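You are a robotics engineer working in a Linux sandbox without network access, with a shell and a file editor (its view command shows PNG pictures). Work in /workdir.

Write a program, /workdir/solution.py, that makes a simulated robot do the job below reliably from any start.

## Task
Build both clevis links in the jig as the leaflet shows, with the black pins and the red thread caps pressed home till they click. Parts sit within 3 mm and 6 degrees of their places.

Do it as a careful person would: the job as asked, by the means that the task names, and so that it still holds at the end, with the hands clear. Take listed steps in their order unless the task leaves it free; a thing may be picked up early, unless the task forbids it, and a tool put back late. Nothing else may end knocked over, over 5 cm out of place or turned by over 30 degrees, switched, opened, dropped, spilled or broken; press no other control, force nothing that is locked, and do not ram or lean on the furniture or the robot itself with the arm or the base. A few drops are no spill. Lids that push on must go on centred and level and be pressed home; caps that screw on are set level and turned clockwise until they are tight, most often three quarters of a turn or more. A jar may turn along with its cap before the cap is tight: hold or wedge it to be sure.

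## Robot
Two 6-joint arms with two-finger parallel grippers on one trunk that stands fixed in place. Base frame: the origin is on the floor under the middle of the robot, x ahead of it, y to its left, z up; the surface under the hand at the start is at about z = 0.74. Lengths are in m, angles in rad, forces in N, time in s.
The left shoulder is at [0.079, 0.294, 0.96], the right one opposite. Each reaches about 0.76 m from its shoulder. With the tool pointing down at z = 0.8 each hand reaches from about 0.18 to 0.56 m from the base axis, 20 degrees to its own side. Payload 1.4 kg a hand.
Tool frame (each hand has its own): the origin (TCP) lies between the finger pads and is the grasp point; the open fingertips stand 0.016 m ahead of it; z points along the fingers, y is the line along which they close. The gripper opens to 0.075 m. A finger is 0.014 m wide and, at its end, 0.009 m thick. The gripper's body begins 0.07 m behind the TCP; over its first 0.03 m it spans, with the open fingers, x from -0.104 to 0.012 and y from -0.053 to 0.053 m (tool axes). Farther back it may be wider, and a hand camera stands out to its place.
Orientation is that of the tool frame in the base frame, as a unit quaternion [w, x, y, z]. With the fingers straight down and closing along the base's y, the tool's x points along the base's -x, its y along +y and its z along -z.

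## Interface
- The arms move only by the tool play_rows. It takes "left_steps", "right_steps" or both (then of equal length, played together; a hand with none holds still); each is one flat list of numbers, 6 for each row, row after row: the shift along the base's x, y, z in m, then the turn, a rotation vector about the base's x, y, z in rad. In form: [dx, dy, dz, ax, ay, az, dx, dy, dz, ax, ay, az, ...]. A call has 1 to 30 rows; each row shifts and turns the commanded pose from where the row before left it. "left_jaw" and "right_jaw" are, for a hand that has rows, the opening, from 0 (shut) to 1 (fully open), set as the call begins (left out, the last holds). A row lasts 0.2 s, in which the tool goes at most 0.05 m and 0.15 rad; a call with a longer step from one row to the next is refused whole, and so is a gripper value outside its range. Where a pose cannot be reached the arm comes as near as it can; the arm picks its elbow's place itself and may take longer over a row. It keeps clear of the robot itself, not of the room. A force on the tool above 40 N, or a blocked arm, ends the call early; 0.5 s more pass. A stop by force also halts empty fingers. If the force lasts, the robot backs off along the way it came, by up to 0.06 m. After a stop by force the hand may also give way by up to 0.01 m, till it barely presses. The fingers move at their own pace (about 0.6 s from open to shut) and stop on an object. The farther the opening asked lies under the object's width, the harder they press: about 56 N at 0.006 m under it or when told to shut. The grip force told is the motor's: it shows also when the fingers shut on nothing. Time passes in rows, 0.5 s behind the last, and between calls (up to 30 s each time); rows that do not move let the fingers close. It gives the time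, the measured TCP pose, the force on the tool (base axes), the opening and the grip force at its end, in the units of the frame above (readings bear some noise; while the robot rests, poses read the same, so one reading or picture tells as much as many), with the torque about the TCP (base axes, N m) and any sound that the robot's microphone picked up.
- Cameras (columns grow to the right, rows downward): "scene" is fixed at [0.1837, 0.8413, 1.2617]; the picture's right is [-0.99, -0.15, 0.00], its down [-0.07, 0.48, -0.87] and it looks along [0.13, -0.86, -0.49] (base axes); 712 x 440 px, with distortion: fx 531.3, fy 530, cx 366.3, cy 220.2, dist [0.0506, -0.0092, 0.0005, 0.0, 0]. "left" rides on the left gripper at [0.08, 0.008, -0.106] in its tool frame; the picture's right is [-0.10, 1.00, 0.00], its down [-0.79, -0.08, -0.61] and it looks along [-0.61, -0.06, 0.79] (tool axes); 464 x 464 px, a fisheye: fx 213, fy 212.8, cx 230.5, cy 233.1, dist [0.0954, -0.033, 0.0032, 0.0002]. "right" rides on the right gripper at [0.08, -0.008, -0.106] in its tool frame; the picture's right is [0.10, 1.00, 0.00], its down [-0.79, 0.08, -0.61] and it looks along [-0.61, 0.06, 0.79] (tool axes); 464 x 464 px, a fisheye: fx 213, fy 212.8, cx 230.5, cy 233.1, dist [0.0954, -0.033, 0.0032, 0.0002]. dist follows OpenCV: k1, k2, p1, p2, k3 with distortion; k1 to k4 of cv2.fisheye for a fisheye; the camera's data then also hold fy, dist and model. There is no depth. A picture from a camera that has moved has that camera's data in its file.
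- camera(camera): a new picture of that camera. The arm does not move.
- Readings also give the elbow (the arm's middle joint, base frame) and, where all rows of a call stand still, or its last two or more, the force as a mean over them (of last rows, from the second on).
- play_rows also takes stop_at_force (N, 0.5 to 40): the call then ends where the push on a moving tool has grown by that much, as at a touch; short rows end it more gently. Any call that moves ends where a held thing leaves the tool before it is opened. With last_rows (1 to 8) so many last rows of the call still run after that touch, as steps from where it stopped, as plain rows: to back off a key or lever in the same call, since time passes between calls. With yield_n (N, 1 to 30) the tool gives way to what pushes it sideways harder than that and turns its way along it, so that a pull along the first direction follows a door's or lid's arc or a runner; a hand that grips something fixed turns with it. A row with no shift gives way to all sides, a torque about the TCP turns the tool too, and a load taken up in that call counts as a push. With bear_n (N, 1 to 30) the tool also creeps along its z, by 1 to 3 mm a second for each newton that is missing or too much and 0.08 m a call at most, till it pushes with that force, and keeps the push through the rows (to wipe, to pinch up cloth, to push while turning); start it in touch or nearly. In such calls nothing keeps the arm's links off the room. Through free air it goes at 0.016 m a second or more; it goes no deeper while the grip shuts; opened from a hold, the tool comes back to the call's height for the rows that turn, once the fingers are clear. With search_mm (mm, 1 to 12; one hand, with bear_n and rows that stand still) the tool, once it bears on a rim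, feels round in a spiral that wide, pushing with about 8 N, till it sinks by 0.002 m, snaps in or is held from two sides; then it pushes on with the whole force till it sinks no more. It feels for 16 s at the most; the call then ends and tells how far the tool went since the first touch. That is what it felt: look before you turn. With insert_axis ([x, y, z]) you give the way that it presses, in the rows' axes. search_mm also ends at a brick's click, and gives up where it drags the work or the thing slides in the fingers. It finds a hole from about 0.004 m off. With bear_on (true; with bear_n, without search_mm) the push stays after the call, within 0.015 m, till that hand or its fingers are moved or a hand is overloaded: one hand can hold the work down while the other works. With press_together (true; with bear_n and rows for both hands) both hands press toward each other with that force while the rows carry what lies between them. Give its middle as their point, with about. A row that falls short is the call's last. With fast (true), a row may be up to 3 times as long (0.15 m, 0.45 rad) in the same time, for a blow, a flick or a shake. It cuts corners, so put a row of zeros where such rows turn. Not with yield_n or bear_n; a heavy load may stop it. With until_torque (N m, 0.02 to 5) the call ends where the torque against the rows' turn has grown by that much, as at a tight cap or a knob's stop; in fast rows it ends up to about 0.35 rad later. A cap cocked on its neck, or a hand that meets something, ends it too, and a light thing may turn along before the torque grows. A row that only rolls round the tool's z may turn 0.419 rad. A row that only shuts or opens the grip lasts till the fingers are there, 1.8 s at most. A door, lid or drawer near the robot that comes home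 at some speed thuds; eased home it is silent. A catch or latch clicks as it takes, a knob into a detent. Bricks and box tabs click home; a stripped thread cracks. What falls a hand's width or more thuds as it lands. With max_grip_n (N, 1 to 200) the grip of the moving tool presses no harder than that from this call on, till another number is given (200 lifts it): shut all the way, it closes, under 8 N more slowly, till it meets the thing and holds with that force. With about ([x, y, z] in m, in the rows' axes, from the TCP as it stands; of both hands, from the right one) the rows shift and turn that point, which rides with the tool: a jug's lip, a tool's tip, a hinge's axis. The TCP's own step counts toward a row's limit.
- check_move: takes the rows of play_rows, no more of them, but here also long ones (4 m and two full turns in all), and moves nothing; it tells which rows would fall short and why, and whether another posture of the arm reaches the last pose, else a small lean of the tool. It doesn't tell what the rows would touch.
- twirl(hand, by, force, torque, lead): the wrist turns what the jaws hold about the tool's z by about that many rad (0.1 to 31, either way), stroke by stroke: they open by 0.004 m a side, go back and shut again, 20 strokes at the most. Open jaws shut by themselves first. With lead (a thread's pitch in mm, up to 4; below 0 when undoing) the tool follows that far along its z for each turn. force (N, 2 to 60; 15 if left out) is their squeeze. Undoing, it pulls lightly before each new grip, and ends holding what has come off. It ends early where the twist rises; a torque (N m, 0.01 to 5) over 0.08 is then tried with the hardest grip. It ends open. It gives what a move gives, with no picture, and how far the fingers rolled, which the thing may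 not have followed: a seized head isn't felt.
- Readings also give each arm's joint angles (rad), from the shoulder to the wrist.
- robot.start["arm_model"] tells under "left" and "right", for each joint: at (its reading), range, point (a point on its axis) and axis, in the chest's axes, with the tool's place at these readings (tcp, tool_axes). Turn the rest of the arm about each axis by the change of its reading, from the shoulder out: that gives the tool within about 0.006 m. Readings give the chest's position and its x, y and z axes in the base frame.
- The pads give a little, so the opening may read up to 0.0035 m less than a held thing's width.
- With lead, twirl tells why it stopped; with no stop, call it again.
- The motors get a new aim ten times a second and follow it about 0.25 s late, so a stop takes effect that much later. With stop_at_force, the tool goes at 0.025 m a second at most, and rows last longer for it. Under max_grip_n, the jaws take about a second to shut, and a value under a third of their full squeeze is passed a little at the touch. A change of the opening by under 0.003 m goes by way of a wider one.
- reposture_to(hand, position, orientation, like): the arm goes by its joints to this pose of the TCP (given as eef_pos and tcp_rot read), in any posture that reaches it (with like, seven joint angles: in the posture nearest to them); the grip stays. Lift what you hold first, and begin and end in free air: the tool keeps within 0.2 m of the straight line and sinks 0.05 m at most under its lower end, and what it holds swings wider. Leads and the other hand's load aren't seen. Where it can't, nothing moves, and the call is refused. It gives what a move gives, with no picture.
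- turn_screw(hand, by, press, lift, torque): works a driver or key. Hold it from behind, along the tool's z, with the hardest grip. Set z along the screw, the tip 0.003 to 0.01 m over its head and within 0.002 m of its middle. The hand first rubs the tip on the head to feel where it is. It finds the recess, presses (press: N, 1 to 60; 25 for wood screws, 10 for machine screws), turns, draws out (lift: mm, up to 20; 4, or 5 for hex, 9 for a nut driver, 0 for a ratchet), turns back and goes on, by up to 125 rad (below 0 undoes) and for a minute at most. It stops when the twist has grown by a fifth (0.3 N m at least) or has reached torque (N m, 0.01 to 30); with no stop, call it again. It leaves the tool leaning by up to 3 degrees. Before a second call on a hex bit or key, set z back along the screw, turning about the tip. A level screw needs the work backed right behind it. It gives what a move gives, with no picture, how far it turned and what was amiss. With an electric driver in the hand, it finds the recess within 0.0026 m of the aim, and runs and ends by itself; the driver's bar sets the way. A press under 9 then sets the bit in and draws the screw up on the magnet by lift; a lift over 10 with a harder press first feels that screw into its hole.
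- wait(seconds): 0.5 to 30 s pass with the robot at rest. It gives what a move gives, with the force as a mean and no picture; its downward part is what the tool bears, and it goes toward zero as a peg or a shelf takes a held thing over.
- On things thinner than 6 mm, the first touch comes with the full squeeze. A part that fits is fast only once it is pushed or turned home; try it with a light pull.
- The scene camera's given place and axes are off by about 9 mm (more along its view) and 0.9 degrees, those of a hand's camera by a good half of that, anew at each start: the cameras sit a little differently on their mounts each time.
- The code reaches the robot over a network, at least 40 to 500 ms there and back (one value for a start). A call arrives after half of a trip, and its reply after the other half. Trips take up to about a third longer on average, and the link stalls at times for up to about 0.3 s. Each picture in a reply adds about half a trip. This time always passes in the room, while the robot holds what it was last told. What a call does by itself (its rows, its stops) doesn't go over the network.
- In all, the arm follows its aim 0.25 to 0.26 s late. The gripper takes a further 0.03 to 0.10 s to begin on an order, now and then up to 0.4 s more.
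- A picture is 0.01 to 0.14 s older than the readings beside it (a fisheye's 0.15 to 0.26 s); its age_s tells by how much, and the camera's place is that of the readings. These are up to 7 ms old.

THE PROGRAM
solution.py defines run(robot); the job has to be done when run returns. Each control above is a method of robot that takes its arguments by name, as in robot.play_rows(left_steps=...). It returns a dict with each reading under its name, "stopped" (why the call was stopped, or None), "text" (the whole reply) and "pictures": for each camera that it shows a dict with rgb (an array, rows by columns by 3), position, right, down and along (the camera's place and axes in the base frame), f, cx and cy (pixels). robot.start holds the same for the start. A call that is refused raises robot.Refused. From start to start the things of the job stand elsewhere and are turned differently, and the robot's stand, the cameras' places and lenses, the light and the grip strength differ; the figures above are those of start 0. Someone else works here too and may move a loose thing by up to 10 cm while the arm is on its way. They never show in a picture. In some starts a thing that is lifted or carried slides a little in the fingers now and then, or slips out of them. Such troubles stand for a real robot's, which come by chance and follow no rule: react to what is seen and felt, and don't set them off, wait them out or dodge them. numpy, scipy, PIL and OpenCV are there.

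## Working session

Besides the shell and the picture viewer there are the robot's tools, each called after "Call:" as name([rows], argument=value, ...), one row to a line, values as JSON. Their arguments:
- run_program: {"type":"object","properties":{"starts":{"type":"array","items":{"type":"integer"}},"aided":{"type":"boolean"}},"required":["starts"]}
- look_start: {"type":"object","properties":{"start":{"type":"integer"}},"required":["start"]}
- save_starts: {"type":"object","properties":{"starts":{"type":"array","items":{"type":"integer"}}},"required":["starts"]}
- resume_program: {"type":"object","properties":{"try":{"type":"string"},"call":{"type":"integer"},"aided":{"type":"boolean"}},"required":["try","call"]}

Start 0 reads:
time: 0.0
left_eef_pos: [0.3387, 0.2021, 0.9636]
left_tcp_rot: [0.0, 0.0, 1.0, -0.003]
left_force: [0.1, 0.2, 0.5]
left_moment: [-0.03, -0.01, 0.0]
left_gripper_width: 0.0751
left_grasp_force: 0.0
left_joint angles: [0.291, 0.25, 0.0, 1.609, 1.283, 1.566, 0.293]
left_elbow: [0.1397, 0.2736, 1.2153]
right_eef_pos: [0.3217, -0.0907, 0.9635]
right_tcp_rot: [0.002, 0.0, 1.0, 0.004]
right_force: [0.2, 0.4, 0.7]
right_moment: [-0.01, 0.04, 0.0]
right_gripper_width: 0.0749
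right_grasp_force: 0.1
right_joint angles: [0.599, 0.372, 0.0, 1.447, 1.314, 1.566, 0.599]
right_elbow: [0.1571, -0.2382, 1.2072]
chest position: [-0.0002, -0.0, 0.9599]
chest axes: [[1.0, 0.0, 0.0], [0.0, 1.0, 0.0], [0.0, 0.0, 1.0]]
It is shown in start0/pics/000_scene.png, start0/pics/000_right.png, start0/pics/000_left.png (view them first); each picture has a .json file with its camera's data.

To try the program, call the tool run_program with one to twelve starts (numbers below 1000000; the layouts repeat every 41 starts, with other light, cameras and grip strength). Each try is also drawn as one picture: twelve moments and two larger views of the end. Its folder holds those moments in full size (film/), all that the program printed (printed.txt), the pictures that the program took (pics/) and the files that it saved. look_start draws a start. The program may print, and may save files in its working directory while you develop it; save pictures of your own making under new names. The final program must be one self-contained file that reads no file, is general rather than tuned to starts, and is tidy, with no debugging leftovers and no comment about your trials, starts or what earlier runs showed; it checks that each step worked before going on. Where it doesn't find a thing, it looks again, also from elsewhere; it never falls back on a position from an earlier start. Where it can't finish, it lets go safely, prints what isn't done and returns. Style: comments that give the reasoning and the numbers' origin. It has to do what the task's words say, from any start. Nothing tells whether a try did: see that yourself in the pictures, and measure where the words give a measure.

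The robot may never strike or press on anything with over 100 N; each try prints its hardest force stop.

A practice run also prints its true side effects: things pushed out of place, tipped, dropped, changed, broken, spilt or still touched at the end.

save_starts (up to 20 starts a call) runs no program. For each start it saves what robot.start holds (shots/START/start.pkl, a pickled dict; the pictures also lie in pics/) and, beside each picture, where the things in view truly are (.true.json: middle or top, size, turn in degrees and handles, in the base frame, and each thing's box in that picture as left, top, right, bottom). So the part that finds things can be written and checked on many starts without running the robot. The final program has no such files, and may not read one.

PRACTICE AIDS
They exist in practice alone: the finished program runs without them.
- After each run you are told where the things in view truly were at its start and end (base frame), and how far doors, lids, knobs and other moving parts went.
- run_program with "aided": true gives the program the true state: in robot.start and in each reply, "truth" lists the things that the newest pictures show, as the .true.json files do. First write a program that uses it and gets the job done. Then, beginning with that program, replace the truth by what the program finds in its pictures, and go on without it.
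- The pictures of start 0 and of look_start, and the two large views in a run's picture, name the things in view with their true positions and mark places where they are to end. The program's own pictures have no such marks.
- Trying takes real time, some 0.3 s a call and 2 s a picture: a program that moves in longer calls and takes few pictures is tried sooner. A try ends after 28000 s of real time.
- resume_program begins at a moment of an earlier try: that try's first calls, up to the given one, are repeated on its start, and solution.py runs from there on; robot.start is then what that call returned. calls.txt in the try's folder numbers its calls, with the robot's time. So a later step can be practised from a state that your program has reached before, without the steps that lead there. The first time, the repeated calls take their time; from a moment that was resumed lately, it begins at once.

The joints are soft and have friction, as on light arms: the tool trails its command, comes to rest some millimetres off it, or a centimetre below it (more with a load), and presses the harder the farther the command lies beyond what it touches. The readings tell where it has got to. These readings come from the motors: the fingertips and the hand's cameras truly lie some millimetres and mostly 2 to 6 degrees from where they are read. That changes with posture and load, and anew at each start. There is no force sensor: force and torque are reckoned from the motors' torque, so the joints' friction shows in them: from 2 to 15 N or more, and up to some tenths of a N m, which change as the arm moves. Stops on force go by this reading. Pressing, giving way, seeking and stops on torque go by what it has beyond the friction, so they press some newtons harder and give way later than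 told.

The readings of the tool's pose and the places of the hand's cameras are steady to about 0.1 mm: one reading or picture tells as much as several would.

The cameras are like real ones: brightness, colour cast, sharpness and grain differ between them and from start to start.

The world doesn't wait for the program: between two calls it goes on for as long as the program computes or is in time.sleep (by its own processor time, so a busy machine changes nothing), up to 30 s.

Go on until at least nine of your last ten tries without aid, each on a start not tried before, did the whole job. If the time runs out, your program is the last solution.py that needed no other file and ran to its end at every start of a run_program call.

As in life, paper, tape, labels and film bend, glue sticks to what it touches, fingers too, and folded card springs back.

```bash
cd /workdir && ls -laR . | head -50 && cat start0/pics/*.json && nproc && free -g
```

```text
.:
total 16
drwxr-xr-x  4 agent agent 4096 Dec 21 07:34 .
drwxr-xr-x 22 root  root  4096 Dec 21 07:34 ..
drwxr-xr-x  2 agent agent 4096 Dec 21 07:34 pics
drwxr-xr-x  3 agent agent 4096 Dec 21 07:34 start0

./pics:
total 8
drwxr-xr-x 2 agent agent 4096 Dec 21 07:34 .
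drwxr-xr-x 4 agent agent 4096 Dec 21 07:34 ..

./start0:
total 12
drwxr-xr-x 3 agent agent 4096 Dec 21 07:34 .
drwxr-xr-x 4 agent agent 4096 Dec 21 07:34 ..
drwxr-xr-x 2 agent agent 4096 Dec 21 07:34 pics

./start0/pics:
total 960
drwxr-xr-x 2 agent agent   4096 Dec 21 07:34 .
drwxr-xr-x 3 agent agent   4096 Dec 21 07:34 ..
-rw-r--r-- 1 agent agent    274 Jan  1  1970 000_left.json
-rw-r--r-- 1 agent agent 277841 Jan  1  1970 000_left.png
-rw-r--r-- 1 agent agent    272 Jan  1  1970 000_right.json
-rw-r--r-- 1 agent agent 289220 Jan  1  1970 000_right.png
-rw-r--r-- 1 agent agent    274 Jan  1  1970 000_scene.json
-rw-r--r-- 1 agent agent 391729 Jan  1  1970 000_scene.png
{"position": [0.2588, 0.2103, 1.0696], "right": [0.0966, 0.9953, -0.006], "down": [0.7871, -0.0728, 0.6125], "along": [0.6092, -0.0639, -0.7904], "f": 213.0, "cx": 230.5, "cy": 233.1, "fy": 212.8, "dist": [0.0954, -0.033, 0.0032, 0.0002], "model": "fisheye", "age_s": 0.204}{"position": [0.2424, -0.1003, 1.069], "right": [-0.0978, 0.9952, 0.0082], "down": [0.7845, 0.072, 0.6159], "along": [0.6123, 0.0666, -0.7878], "f": 213.0, "cx": 230.5, "cy": 233.1, "fy": 212.8, "dist": [0.0954, -0.033, 0.0032, 0.0002], "model": "fisheye", "age_s": 0.165}{"position": [0.1837, 0.8413, 1.2617], "right": [-0.9892, -0.1468, 0.0], "down": [-0.0718, 0.4835, -0.8724], "along": [0.1281, -0.8629, -0.4888], "f": 531.3, "cx": 366.3, "cy": 220.2, "fy": 530.0, "dist": [0.0506, -0.0092, 0.0005, 0.0, 0], "model": "radial", "age_s": 0.029}2
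               total        used        free      shared  buff/cache   available
Mem:               3           0           3           0           0           3
Swap:              0           0           0
```

View /workdir/start0/pics/000_scene.png

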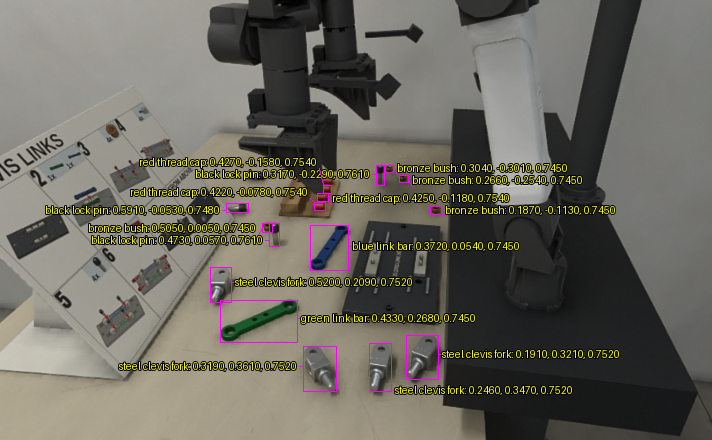

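View /workdir/start0/pics/000_right.png

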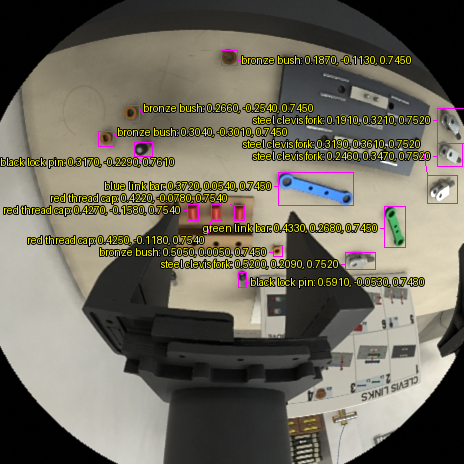

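View /workdir/start0/pics/000_left.png

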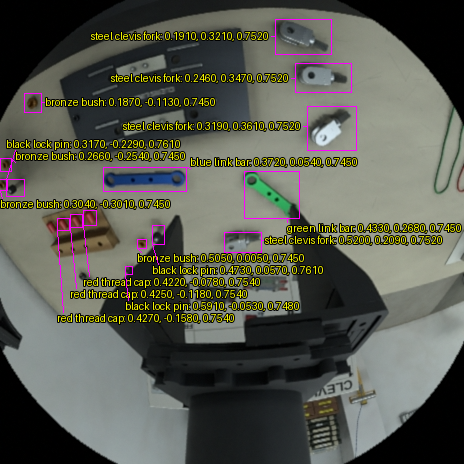

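Call:
save_starts(starts=[0,1,2,3,4,5,6,7,8,9,10,11,12,13,14,15,16,17,18,19])

```text
shots/0: start.pkl, pics/000_scene.true.json, pics/000_right.true.json, pics/000_left.true.json
shots/1: start.pkl, pics/000_scene.true.json, pics/000_right.true.json, pics/000_left.true.json
shots/2: start.pkl, pics/000_scene.true.json, pics/000_right.true.json, pics/000_left.true.json
shots/3: start.pkl, pics/000_scene.true.json, pics/000_right.true.json, pics/000_left.true.json
shots/4: start.pkl, pics/000_scene.true.json, pics/000_right.true.json, pics/000_left.true.json
shots/5: start.pkl, pics/000_scene.true.json, pics/000_right.true.json, pics/000_left.true.json
shots/6: start.pkl, pics/000_scene.true.json, pics/000_right.true.json, pics/000_left.true.json
shots/7: start.pkl, pics/000_scene.true.json, pics/000_right.true.json, pics/000_left.true.json
shots/8: start.pkl, pics/000_scene.true.json, pics/000_right.true.json, pics/000_left.true.json
shots/9: start.pkl, pics/000_scene.true.json, pics/000_right.true.json, pics/000_left.true.json
shots/10: start.pkl, pics/000_scene.true.json, pics/000_right.true.json, pics/000_left.true.json
shots/11: start.pkl, pics/000_scene.true.json, pics/000_right.true.json, pics/000_left.true.json
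shots/12: start.pkl, pics/000_scene.true.json, pics/000_right.true.json, pics/000_left.true.json
shots/13: start.pkl, pics/000_scene.true.json, pics/000_right.true.json, pics/000_left.true.json
shots/14: start.pkl, pics/000_scene.true.json, pics/000_right.true.json, pics/000_left.true.json
shots/15: start.pkl, pics/000_scene.true.json, pics/000_right.true.json, pics/000_left.true.json
shots/16: start.pkl, pics/000_scene.true.json, pics/000_right.true.json, pics/000_left.true.json
shots/17: start.pkl, pics/000_scene.true.json, pics/000_right.true.json, pics/000_left.true.json
shots/18: start.pkl, pics/000_scene.true.json, pics/000_right.true.json, pics/000_left.true.json
shots/19: start.pkl, pics/000_scene.true.json, pics/000_right.true.json, pics/000_left.true.json
```

```bash
cd /workdir && ls -R shots/0 && cat shots/0/pics/000_scene.true.json && python3 -c "
import pickle,pprint
s=pickle.load(open('shots/0/start.pkl','rb'))
for k,v in s.items():
    if k=='pictures':
        for c,p in v.items():
            print(c,{a:(b if a!='rgb' else b.shape) for a,b in p.items()})
    else:
        print(k, v)
"; python3 -V; python3 -c "import cv2,numpy,scipy;print(cv2.__version__,numpy.__version__,scipy.__version__)"; pip list 2>/dev/null
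```

```text
shots/0:
pics
start.pkl

shots/0/pics:
000_left.json
000_left.png
000_left.true.json
000_right.json
000_right.png
000_right.true.json
000_scene.json
000_scene.png
000_scene.true.json
{"time_s": 0.0, "things": [{"name": "blue link bar", "centre": [0.372, 0.054, 0.745], "size": [0.146, 0.025, 0.009], "yaw": 81.0, "tilt": 0, "foot_top_z": [0.74, 0.749], "box": [310, 225, 348, 270]}, {"name": "bronze bush", "centre": [0.304, -0.301, 0.745], "size": [0.02, 0.019, 0.011], "yaw": 137.0, "tilt": 0, "foot_top_z": [0.74, 0.751], "box": [385, 165, 393, 172]}, {"name": "steel clevis fork", "centre": [0.191, 0.321, 0.752], "size": [0.024, 0.025, 0.07], "yaw": 68.0, "tilt": 90, "foot_top_z": [0.74, 0.764], "box": [406, 335, 438, 379]}, {"name": "bronze bush", "centre": [0.187, -0.113, 0.745], "size": [0.02, 0.019, 0.011], "yaw": -112.0, "tilt": 0, "foot_top_z": [0.74, 0.751], "box": [430, 206, 441, 214]}, {"name": "steel clevis fork", "centre": [0.246, 0.347, 0.752], "size": [0.024, 0.025, 0.07], "yaw": 87.0, "tilt": 90, "foot_top_z": [0.74, 0.764], "box": [369, 343, 391, 391]}, {"name": "green link bar", "centre": [0.433, 0.268, 0.745], "size": [0.122, 0.025, 0.009], "yaw": -134.0, "tilt": 0, "foot_top_z": [0.74, 0.749], "box": [220, 300, 297, 342]}, {"name": "bronze bush", "centre": [0.505, 0.005, 0.745], "size": [0.02, 0.019, 0.011], "yaw": 39.0, "tilt": 0, "foot_top_z": [0.74, 0.751], "box": [262, 223, 272, 232]}, {"name": "steel clevis fork", "centre": [0.319, 0.361, 0.752], "size": [0.024, 0.025, 0.07], "yaw": 128.0, "tilt": 90, "foot_top_z": [0.74, 0.764], "box": [303, 346, 336, 391]}, {"name": "bronze bush", "centre": [0.266, -0.254, 0.745], "size": [0.02, 0.019, 0.011], "yaw": 100.0, "tilt": 0, "foot_top_z": [0.74, 0.751], "box": [399, 175, 408, 182]}, {"name": "steel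 clevis fork", "centre": [0.52, 0.209, 0.752], "size": [0.024, 0.025, 0.07], "yaw": 98.0, "tilt": 90, "foot_top_z": [0.74, 0.764], "box": [210, 267, 231, 302]}, {"name": "black lock pin", "centre": [0.317, -0.229, 0.761], "size": [0.018, 0.018, 0.043], "yaw": 64.0, "tilt": 0, "foot_top_z": [0.74, 0.783], "box": [376, 165, 384, 185]}, {"name": "red thread cap", "centre": [0.422, -0.078, 0.754], "size": [0.017, 0.016, 0.022], "yaw": -86.0, "tilt": 89, "foot_top_z": [0.746, 0.762], "box": [314, 202, 325, 210]}, {"name": "black lock pin", "centre": [0.473, 0.057, 0.761], "size": [0.018, 0.018, 0.043], "yaw": -113.0, "tilt": 0, "foot_top_z": [0.74, 0.783], "box": [269, 223, 279, 246]}, {"name": "red thread cap", "centre": [0.425, -0.118, 0.754], "size": [0.017, 0.016, 0.022], "yaw": -86.0, "tilt": 89, "foot_top_z": [0.746, 0.762], "box": [317, 193, 328, 201]}, {"name": "black lock pin", "centre": [0.591, -0.053, 0.748], "size": [0.018, 0.018, 0.043], "yaw": 142.0, "tilt": 82, "foot_top_z": [0.734, 0.761], "box": [226, 203, 248, 212]}, {"name": "red thread cap", "centre": [0.427, -0.158, 0.754], "size": [0.017, 0.016, 0.022], "yaw": -86.0, "tilt": 89, "foot_top_z": [0.746, 0.762], "box": [323, 185, 331, 193]}]}stopped None
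text time: 0.0
left_eef_pos: [0.3387, 0.2021, 0.9636]
left_tcp_rot: [0.0, 0.0, 1.0, -0.003]
left_force: [0.1, 0.2, 0.5]
left_moment: [-0.03, -0.01, 0.0]
left_gripper_width: 0.0751
left_grasp_force: 0.0
left_joint angles: [0.291, 0.25, 0.0, 1.609, 1.283, 1.566, 0.293]
left_elbow: [0.1397, 0.2736, 1.2153]
right_eef_pos: [0.3217, -0.0907, 0.9635]
right_tcp_rot: [0.002, 0.0, 1.0, 0.004]
right_force: [0.2, 0.4, 0.7]
right_moment: [-0.01, 0.04, 0.0]
right_gripper_width: 0.0749
right_grasp_force: 0.1
right_joint angles: [0.599, 0.372, 0.0, 1.447, 1.314, 1.566, 0.599]
right_elbow: [0.1571, -0.2382, 1.2072]
chest position: [-0.0002, -0.0, 0.9599]
chest axes: [[1.0, 0.0, 0.0], [0.0, 1.0, 0.0], [0.0, 0.0, 1.0]]
time 0.0
left_eef_pos [0.3387, 0.2021, 0.9636]
left_tcp_rot [0.0, 0.0, 1.0, -0.003]
left_force [0.1, 0.2, 0.5]
left_moment [-0.03, -0.01, 0.0]
left_gripper_width 0.0751
left_grasp_force 0.0
left_joint angles [0.291, 0.25, 0.0, 1.609, 1.283, 1.566, 0.293]
left_elbow [0.1397, 0.2736, 1.2153]
right_eef_pos [0.3217, -0.0907, 0.9635]
right_tcp_rot [0.002, 0.0, 1.0, 0.004]
right_force [0.2, 0.4, 0.7]
right_moment [-0.01, 0.04, 0.0]
right_gripper_width 0.0749
right_grasp_force 0.1
right_joint angles [0.599, 0.372, 0.0, 1.447, 1.314, 1.566, 0.599]
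right_elbow [0.1571, -0.2382, 1.2072]
chest position [-0.0002, -0.0, 0.9599]
chest axes [[1.0, 0.0, 0.0], [0.0, 1.0, 0.0], [0.0, 0.0, 1.0]]
scene {'position': array([0.1837, 0.8413, 1.2617]), 'right': array([-0.9892, -0.1468,  0.    ]), 'down': array([-0.0718,  0.4835, -0.8724]), 'along': array([ 0.1281, -0.8629, -0.4888]), 'f': 531.3, 'cx': 366.3, 'cy': 220.2, 'fy': 530.0, 'dist': array([ 0.0506, -0.0092,  0.0005,  0.    ,  0.    ]), 'model': 'radial', 'age_s': 0.029, 'rgb': (440, 712, 3)}
right {'position': array([ 0.2424, -0.1003,  1.069 ]), 'right': array([-0.0978,  0.9952,  0.0082]), 'down': array([0.7845, 0.072 , 0.6159]), 'along': array([ 0.6123,  0.0666, -0.7878]), 'f': 213.0, 'cx': 230.5, 'cy': 233.1, 'fy': 212.8, 'dist': array([ 0.0954, -0.033 ,  0.0032,  0.0002]), 'model': 'fisheye', 'age_s': 0.165, 'rgb': (464, 464, 3)}
left {'position': array([0.2588, 0.2103, 1.0696]), 'right': array([ 0.0966,  0.9953, -0.006 ]), 'down': array([ 0.7871, -0.0728,  0.6125]), 'along': array([ 0.6092, -0.0639, -0.7904]), 'f': 213.0, 'cx': 230.5, 'cy': 233.1, 'fy': 212.8, 'dist': array([ 0.0954, -0.033 ,  0.0032,  0.0002]), 'model': 'fisheye', 'age_s': 0.204, 'rgb': (464, 464, 3)}
arm_model {'left': {'at': [0.29199, 0.24941, 0.0, 1.60919, 1.28229, 1.56556, 0.29252], 'range': [[-2.58309, 3.01942], [-1.53589, 2.05949], [0.0, 0.0], [0.03491, 3.05433], [-1.53589, 1.53589], [0.03491, 3.10669], [-2.05949, 2.05949]], 'point': [[0.06, 0.3, -0.0409], [0.0791, 0.2942, 0.0], [0.0791, 0.2942, 0.0], [0.1416, 0.2755, 0.2558], [0.3828, 0.2029, 0.2438], [0.4207, 0.1916, 0.1698], [0.3829, 0.2028, 0.1345]], 'axis': [[0.0, 0.0, -1.0], [0.2879, 0.9577, 0.0], [0.0, 0.0, 0.0], [0.2879, 0.9577, 0.0], [0.2879, 0.9577, 0.0], [0.9577, -0.2879, 0.0008], [0.0008, 0.0052, 1.0]], 'slides': [False, False, False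, False, False, False, False], 'tcp': [0.3388, 0.2021, 0.0036], 'tool_axes': [[-1.0, -0.0004, 0.0008], [-0.0004, 1.0, -0.0052], [-0.0008, -0.0052, -1.0]]}, 'right': {'at': [0.59795, 0.37263, 0.0, 1.44618, 1.31476, 1.56486, 0.59795], 'range': [[-2.58309, 3.01942], [-1.53589, 2.05949], [0.0, 0.0], [0.03491, 3.05433], [-1.53589, 1.53589], [0.03491, 3.10669], [-2.05949, 2.05949]], 'point': [[0.06, -0.3, -0.0409], [0.0765, -0.2887, 0.0], [0.0765, -0.2887, 0.0], [0.1559, -0.2346, 0.2459], [0.3644, -0.0926, 0.2439], [0.3976, -0.07, 0.1702], [0.365, -0.092, 0.1346]], 'axis': [[0.0, 0.0, 1.0], [-0.563, 0.8265, 0.0], [0.0, 0.0, 0.0], [-0.563, 0.8265, 0.0], [-0.563, 0.8265, 0.0], [-0.8264, -0.563, -0.0081], [0.0034, 0.0094, -1.0]], 'slides': [False, False, False, False, False, False, False], 'tcp': [0.3215, -0.0907, 0.0035], 'tool_axes': [[-1.0, 0.0, -0.0034], [0.0, 1.0, 0.0094], [0.0034, 0.0094, -1.0]]}}
Python 3.13.15
4.12.0 2.3.5 1.16.1
```

```bash
cd /workdir && python3 -c "
import sys; print(sys.path)
import os
for p in sys.path:
    if 'site' in p: print(os.listdir(p))
"; which gcc g++ cc clang; mkdir -p v && python3 -c "
import cv2
im=cv2.imread('shots/0/pics/000_scene.png')
cv2.imwrite('v/a.png',cv2.resize(im,None,fx=2.5,fy=2.5,interpolation=cv2.INTER_CUBIC))
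ims=[cv2.imread(f'shots/{i}/pics/000_scene.png') for i in range(1,7)]
import numpy as np
cv2.imwrite('v/b.png',np.vstack([np.hstack(ims[i:i+2]) for i in (0,2,4)]))
"
```

```text
['numpy.libs', 'mujoco', 'glfw', 'absl', 'numpy', 'mujoco.libs', 'pyopengl-3.1.10.dist-info', 'scipy', 'scipy-1.16.1.dist-info', 'pillow-12.3.0.dist-info', 'fsspec-2024.12.0.dist-info', 'fsspec', 'numpy-2.3.5.dist-info', 'importlib_resources', 'absl_py-2.2.2.dist-info', 'etils', 'glfw-2.10.0.dist-info', 'OpenGL', 'zipp', 'mujoco-3.10.0.dist-info', '__pycache__', 'PIL', 'pillow.libs', 'etils-1.12.0.dist-info', 'typing_extensions-4.15.0.dist-info', 'typing_extensions.py', 'importlib_resources-6.4.4.dist-info', 'zipp-3.21.0.dist-info', 'scipy.libs']which: no gcc in (/usr/local/sbin:/usr/local/bin:/usr/sbin:/usr/bin:/sbin:/bin)
which: no g++ in (/usr/local/sbin:/usr/local/bin:/usr/sbin:/usr/bin:/sbin:/bin)
which: no cc in (/usr/local/sbin:/usr/local/bin:/usr/sbin:/usr/bin:/sbin:/bin)
which: no clang in (/usr/local/sbin:/usr/local/bin:/usr/sbin:/usr/bin:/sbin:/bin)
```

View /workdir/v/a.png

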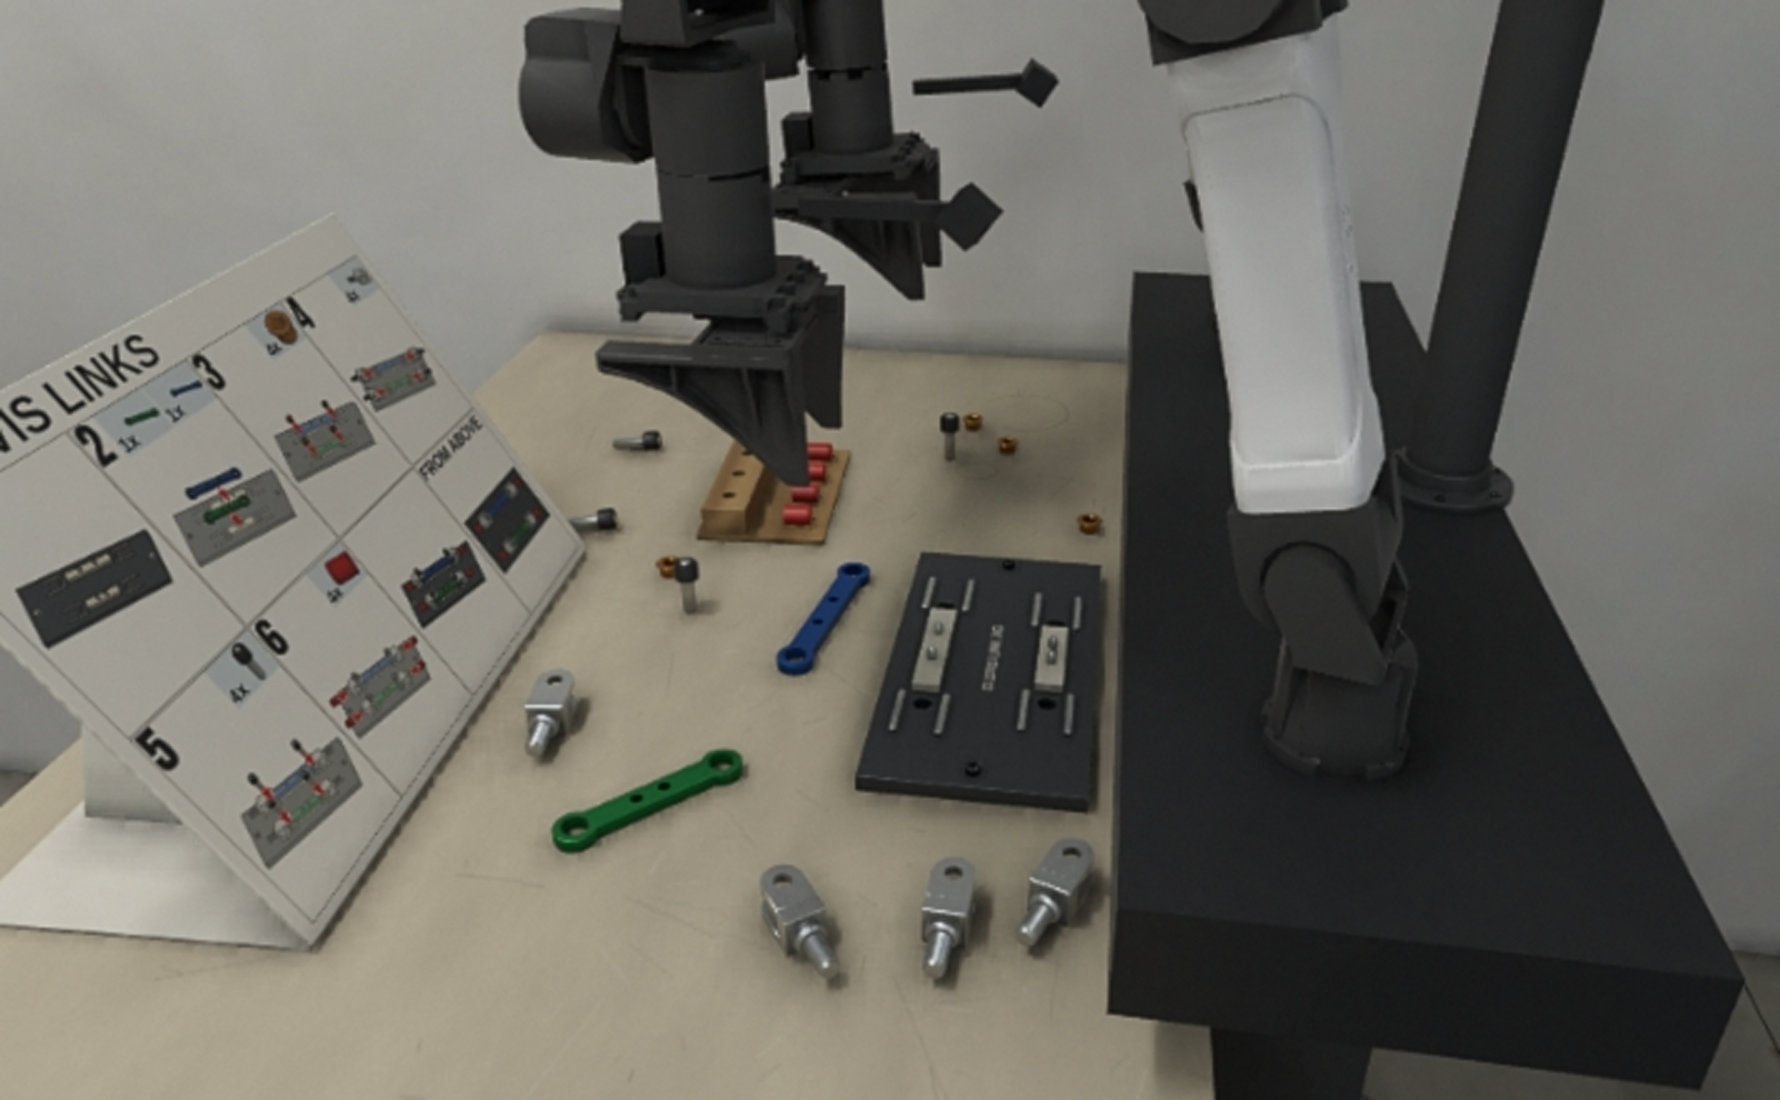

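View /workdir/v/b.png

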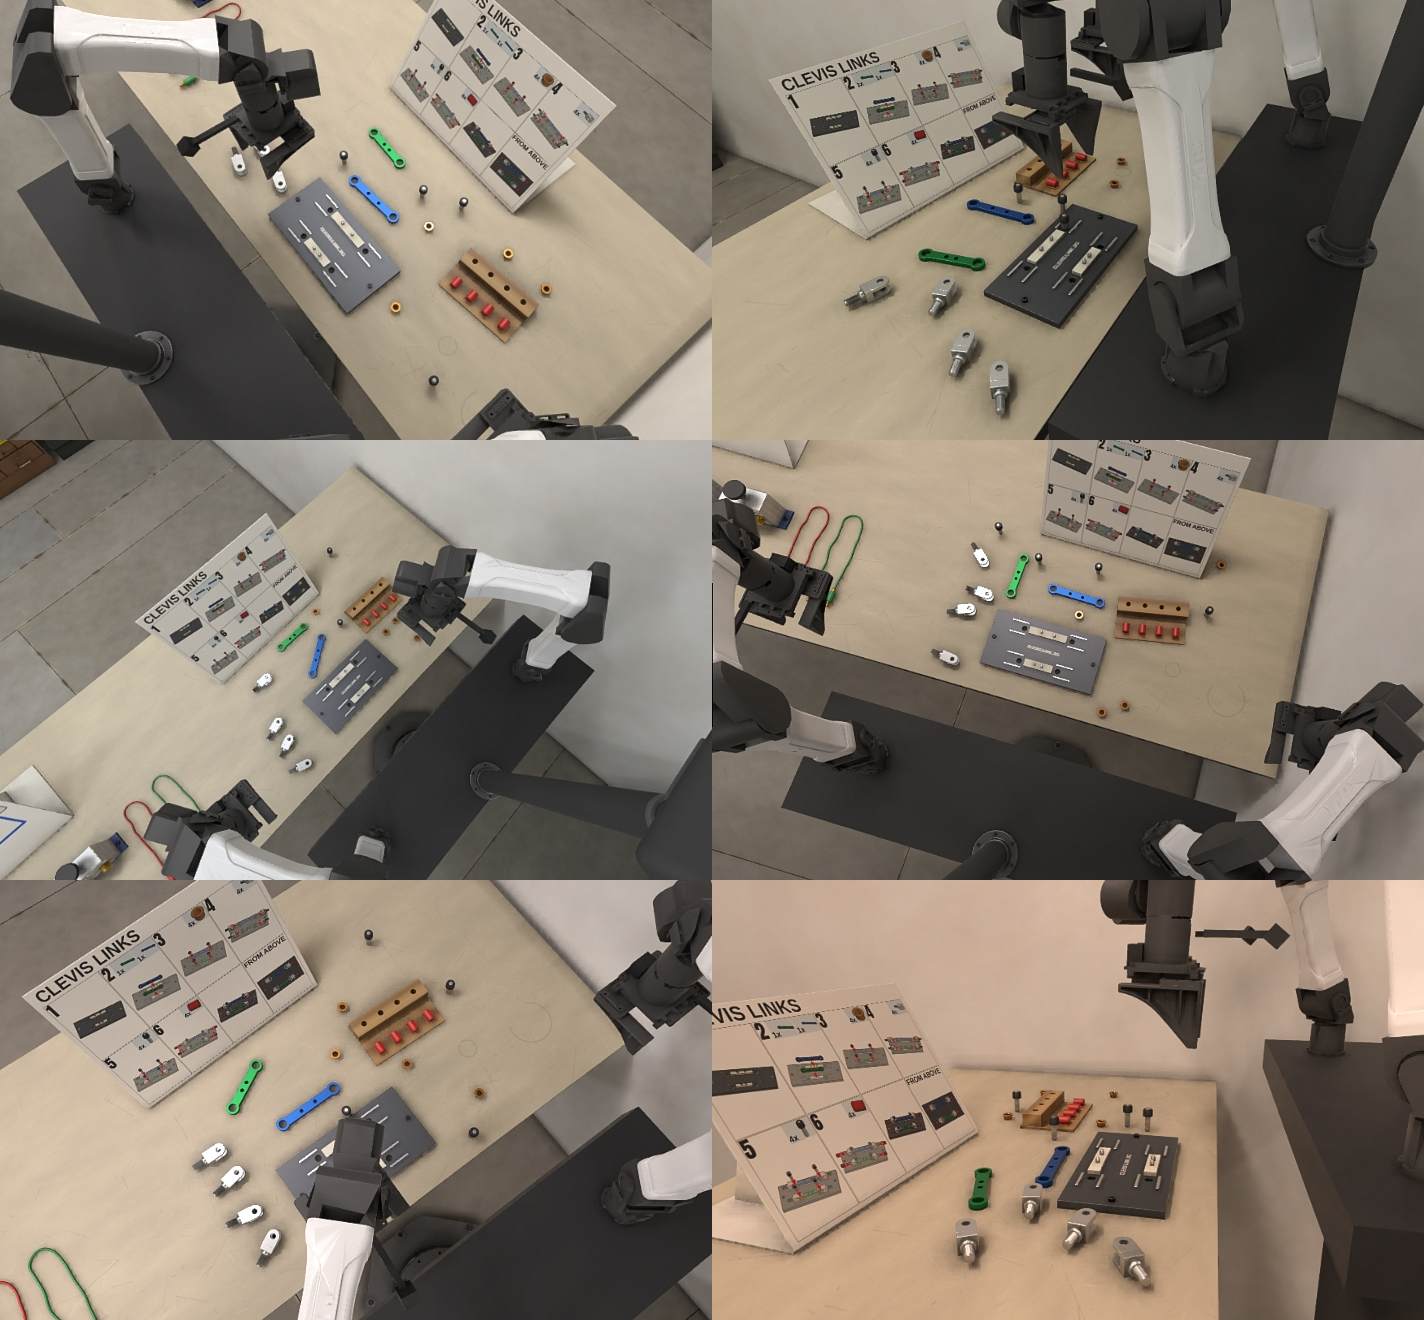

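Call:
save_starts(starts=[20,21,22,23,24,25,26,27,28,29,30,31,32,33,34,35,36,37,38,39])

```text
shots/20: start.pkl, pics/000_scene.true.json, pics/000_right.true.json, pics/000_left.true.json
shots/21: start.pkl, pics/000_scene.true.json, pics/000_right.true.json, pics/000_left.true.json
shots/22: start.pkl, pics/000_scene.true.json, pics/000_right.true.json, pics/000_left.true.json
shots/23: start.pkl, pics/000_scene.true.json, pics/000_right.true.json, pics/000_left.true.json
shots/24: start.pkl, pics/000_scene.true.json, pics/000_right.true.json, pics/000_left.true.json
shots/25: start.pkl, pics/000_scene.true.json, pics/000_right.true.json, pics/000_left.true.json
shots/26: start.pkl, pics/000_scene.true.json, pics/000_right.true.json, pics/000_left.true.json
shots/27: start.pkl, pics/000_scene.true.json, pics/000_right.true.json, pics/000_left.true.json
shots/28: start.pkl, pics/000_scene.true.json, pics/000_right.true.json, pics/000_left.true.json
shots/29: start.pkl, pics/000_scene.true.json, pics/000_right.true.json, pics/000_left.true.json
shots/30: start.pkl, pics/000_scene.true.json, pics/000_right.true.json, pics/000_left.true.json
shots/31: start.pkl, pics/000_scene.true.json, pics/000_right.true.json, pics/000_left.true.json
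shots/32: start.pkl, pics/000_scene.true.json, pics/000_right.true.json, pics/000_left.true.json
shots/33: start.pkl, pics/000_scene.true.json, pics/000_right.true.json, pics/000_left.true.json
shots/34: start.pkl, pics/000_scene.true.json, pics/000_right.true.json, pics/000_left.true.json
shots/35: start.pkl, pics/000_scene.true.json, pics/000_right.true.json, pics/000_left.true.json
shots/36: start.pkl, pics/000_scene.true.json, pics/000_right.true.json, pics/000_left.true.json
shots/37: start.pkl, pics/000_scene.true.json, pics/000_right.true.json, pics/000_left.true.json
shots/38: start.pkl, pics/000_scene.true.json, pics/000_right.true.json, pics/000_left.true.json
shots/39: start.pkl, pics/000_scene.true.json, pics/000_right.true.json, pics/000_left.true.json
```

Call:
save_starts(starts=[40,41,42,43,44,45,82])

```text
shots/40: start.pkl, pics/000_scene.true.json, pics/000_right.true.json, pics/000_left.true.json
shots/41: start.pkl, pics/000_scene.true.json, pics/000_right.true.json, pics/000_left.true.json
shots/42: start.pkl, pics/000_scene.true.json, pics/000_right.true.json, pics/000_left.true.json
shots/43: start.pkl, pics/000_scene.true.json, pics/000_right.true.json, pics/000_left.true.json
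shots/44: start.pkl, pics/000_scene.true.json, pics/000_right.true.json, pics/000_left.true.json
shots/45: start.pkl, pics/000_scene.true.json, pics/000_right.true.json, pics/000_left.true.json
shots/82: start.pkl, pics/000_scene.true.json, pics/000_right.true.json, pics/000_left.true.json
```

Call:
look_start(start=5)

```text
time: 0.0
left_eef_pos: [0.2656, 0.0616, 0.964]
left_tcp_rot: [0.0, 0.001, 1.0, -0.004]
left_force: [0.3, -0.4, -1.0]
left_moment: [-0.01, 0.04, 0.02]
left_gripper_width: 0.0751
left_grasp_force: 0.0
left_joint angles: [0.759, 0.278, 0.0, 1.573, 1.288, 1.566, 0.757]
left_elbow: [0.1253, 0.2379, 1.2129]
right_eef_pos: [0.2446, -0.4813, 0.9615]
right_tcp_rot: [0.002, -0.001, 1.0, -0.004]
right_force: [-0.2, 0.0, 0.4]
right_moment: [-0.01, 0.03, 0.02]
right_gripper_width: 0.0749
right_grasp_force: 0.0
right_joint angles: [-0.668, 0.07, 0.0, 1.826, 1.239, 1.574, -0.67]
right_elbow: [0.0898, -0.3224, 1.2234]
chest position: [0.0002, 0.0001, 0.9599]
chest axes: [[1.0, -0.0002, 0.0], [0.0002, 1.0, 0.0], [0.0, 0.0, 1.0]]
pictures: runs/004_start5/pics/000_scene.png, runs/004_start5/pics/000_right.png, runs/004_start5/pics/000_left.png
```

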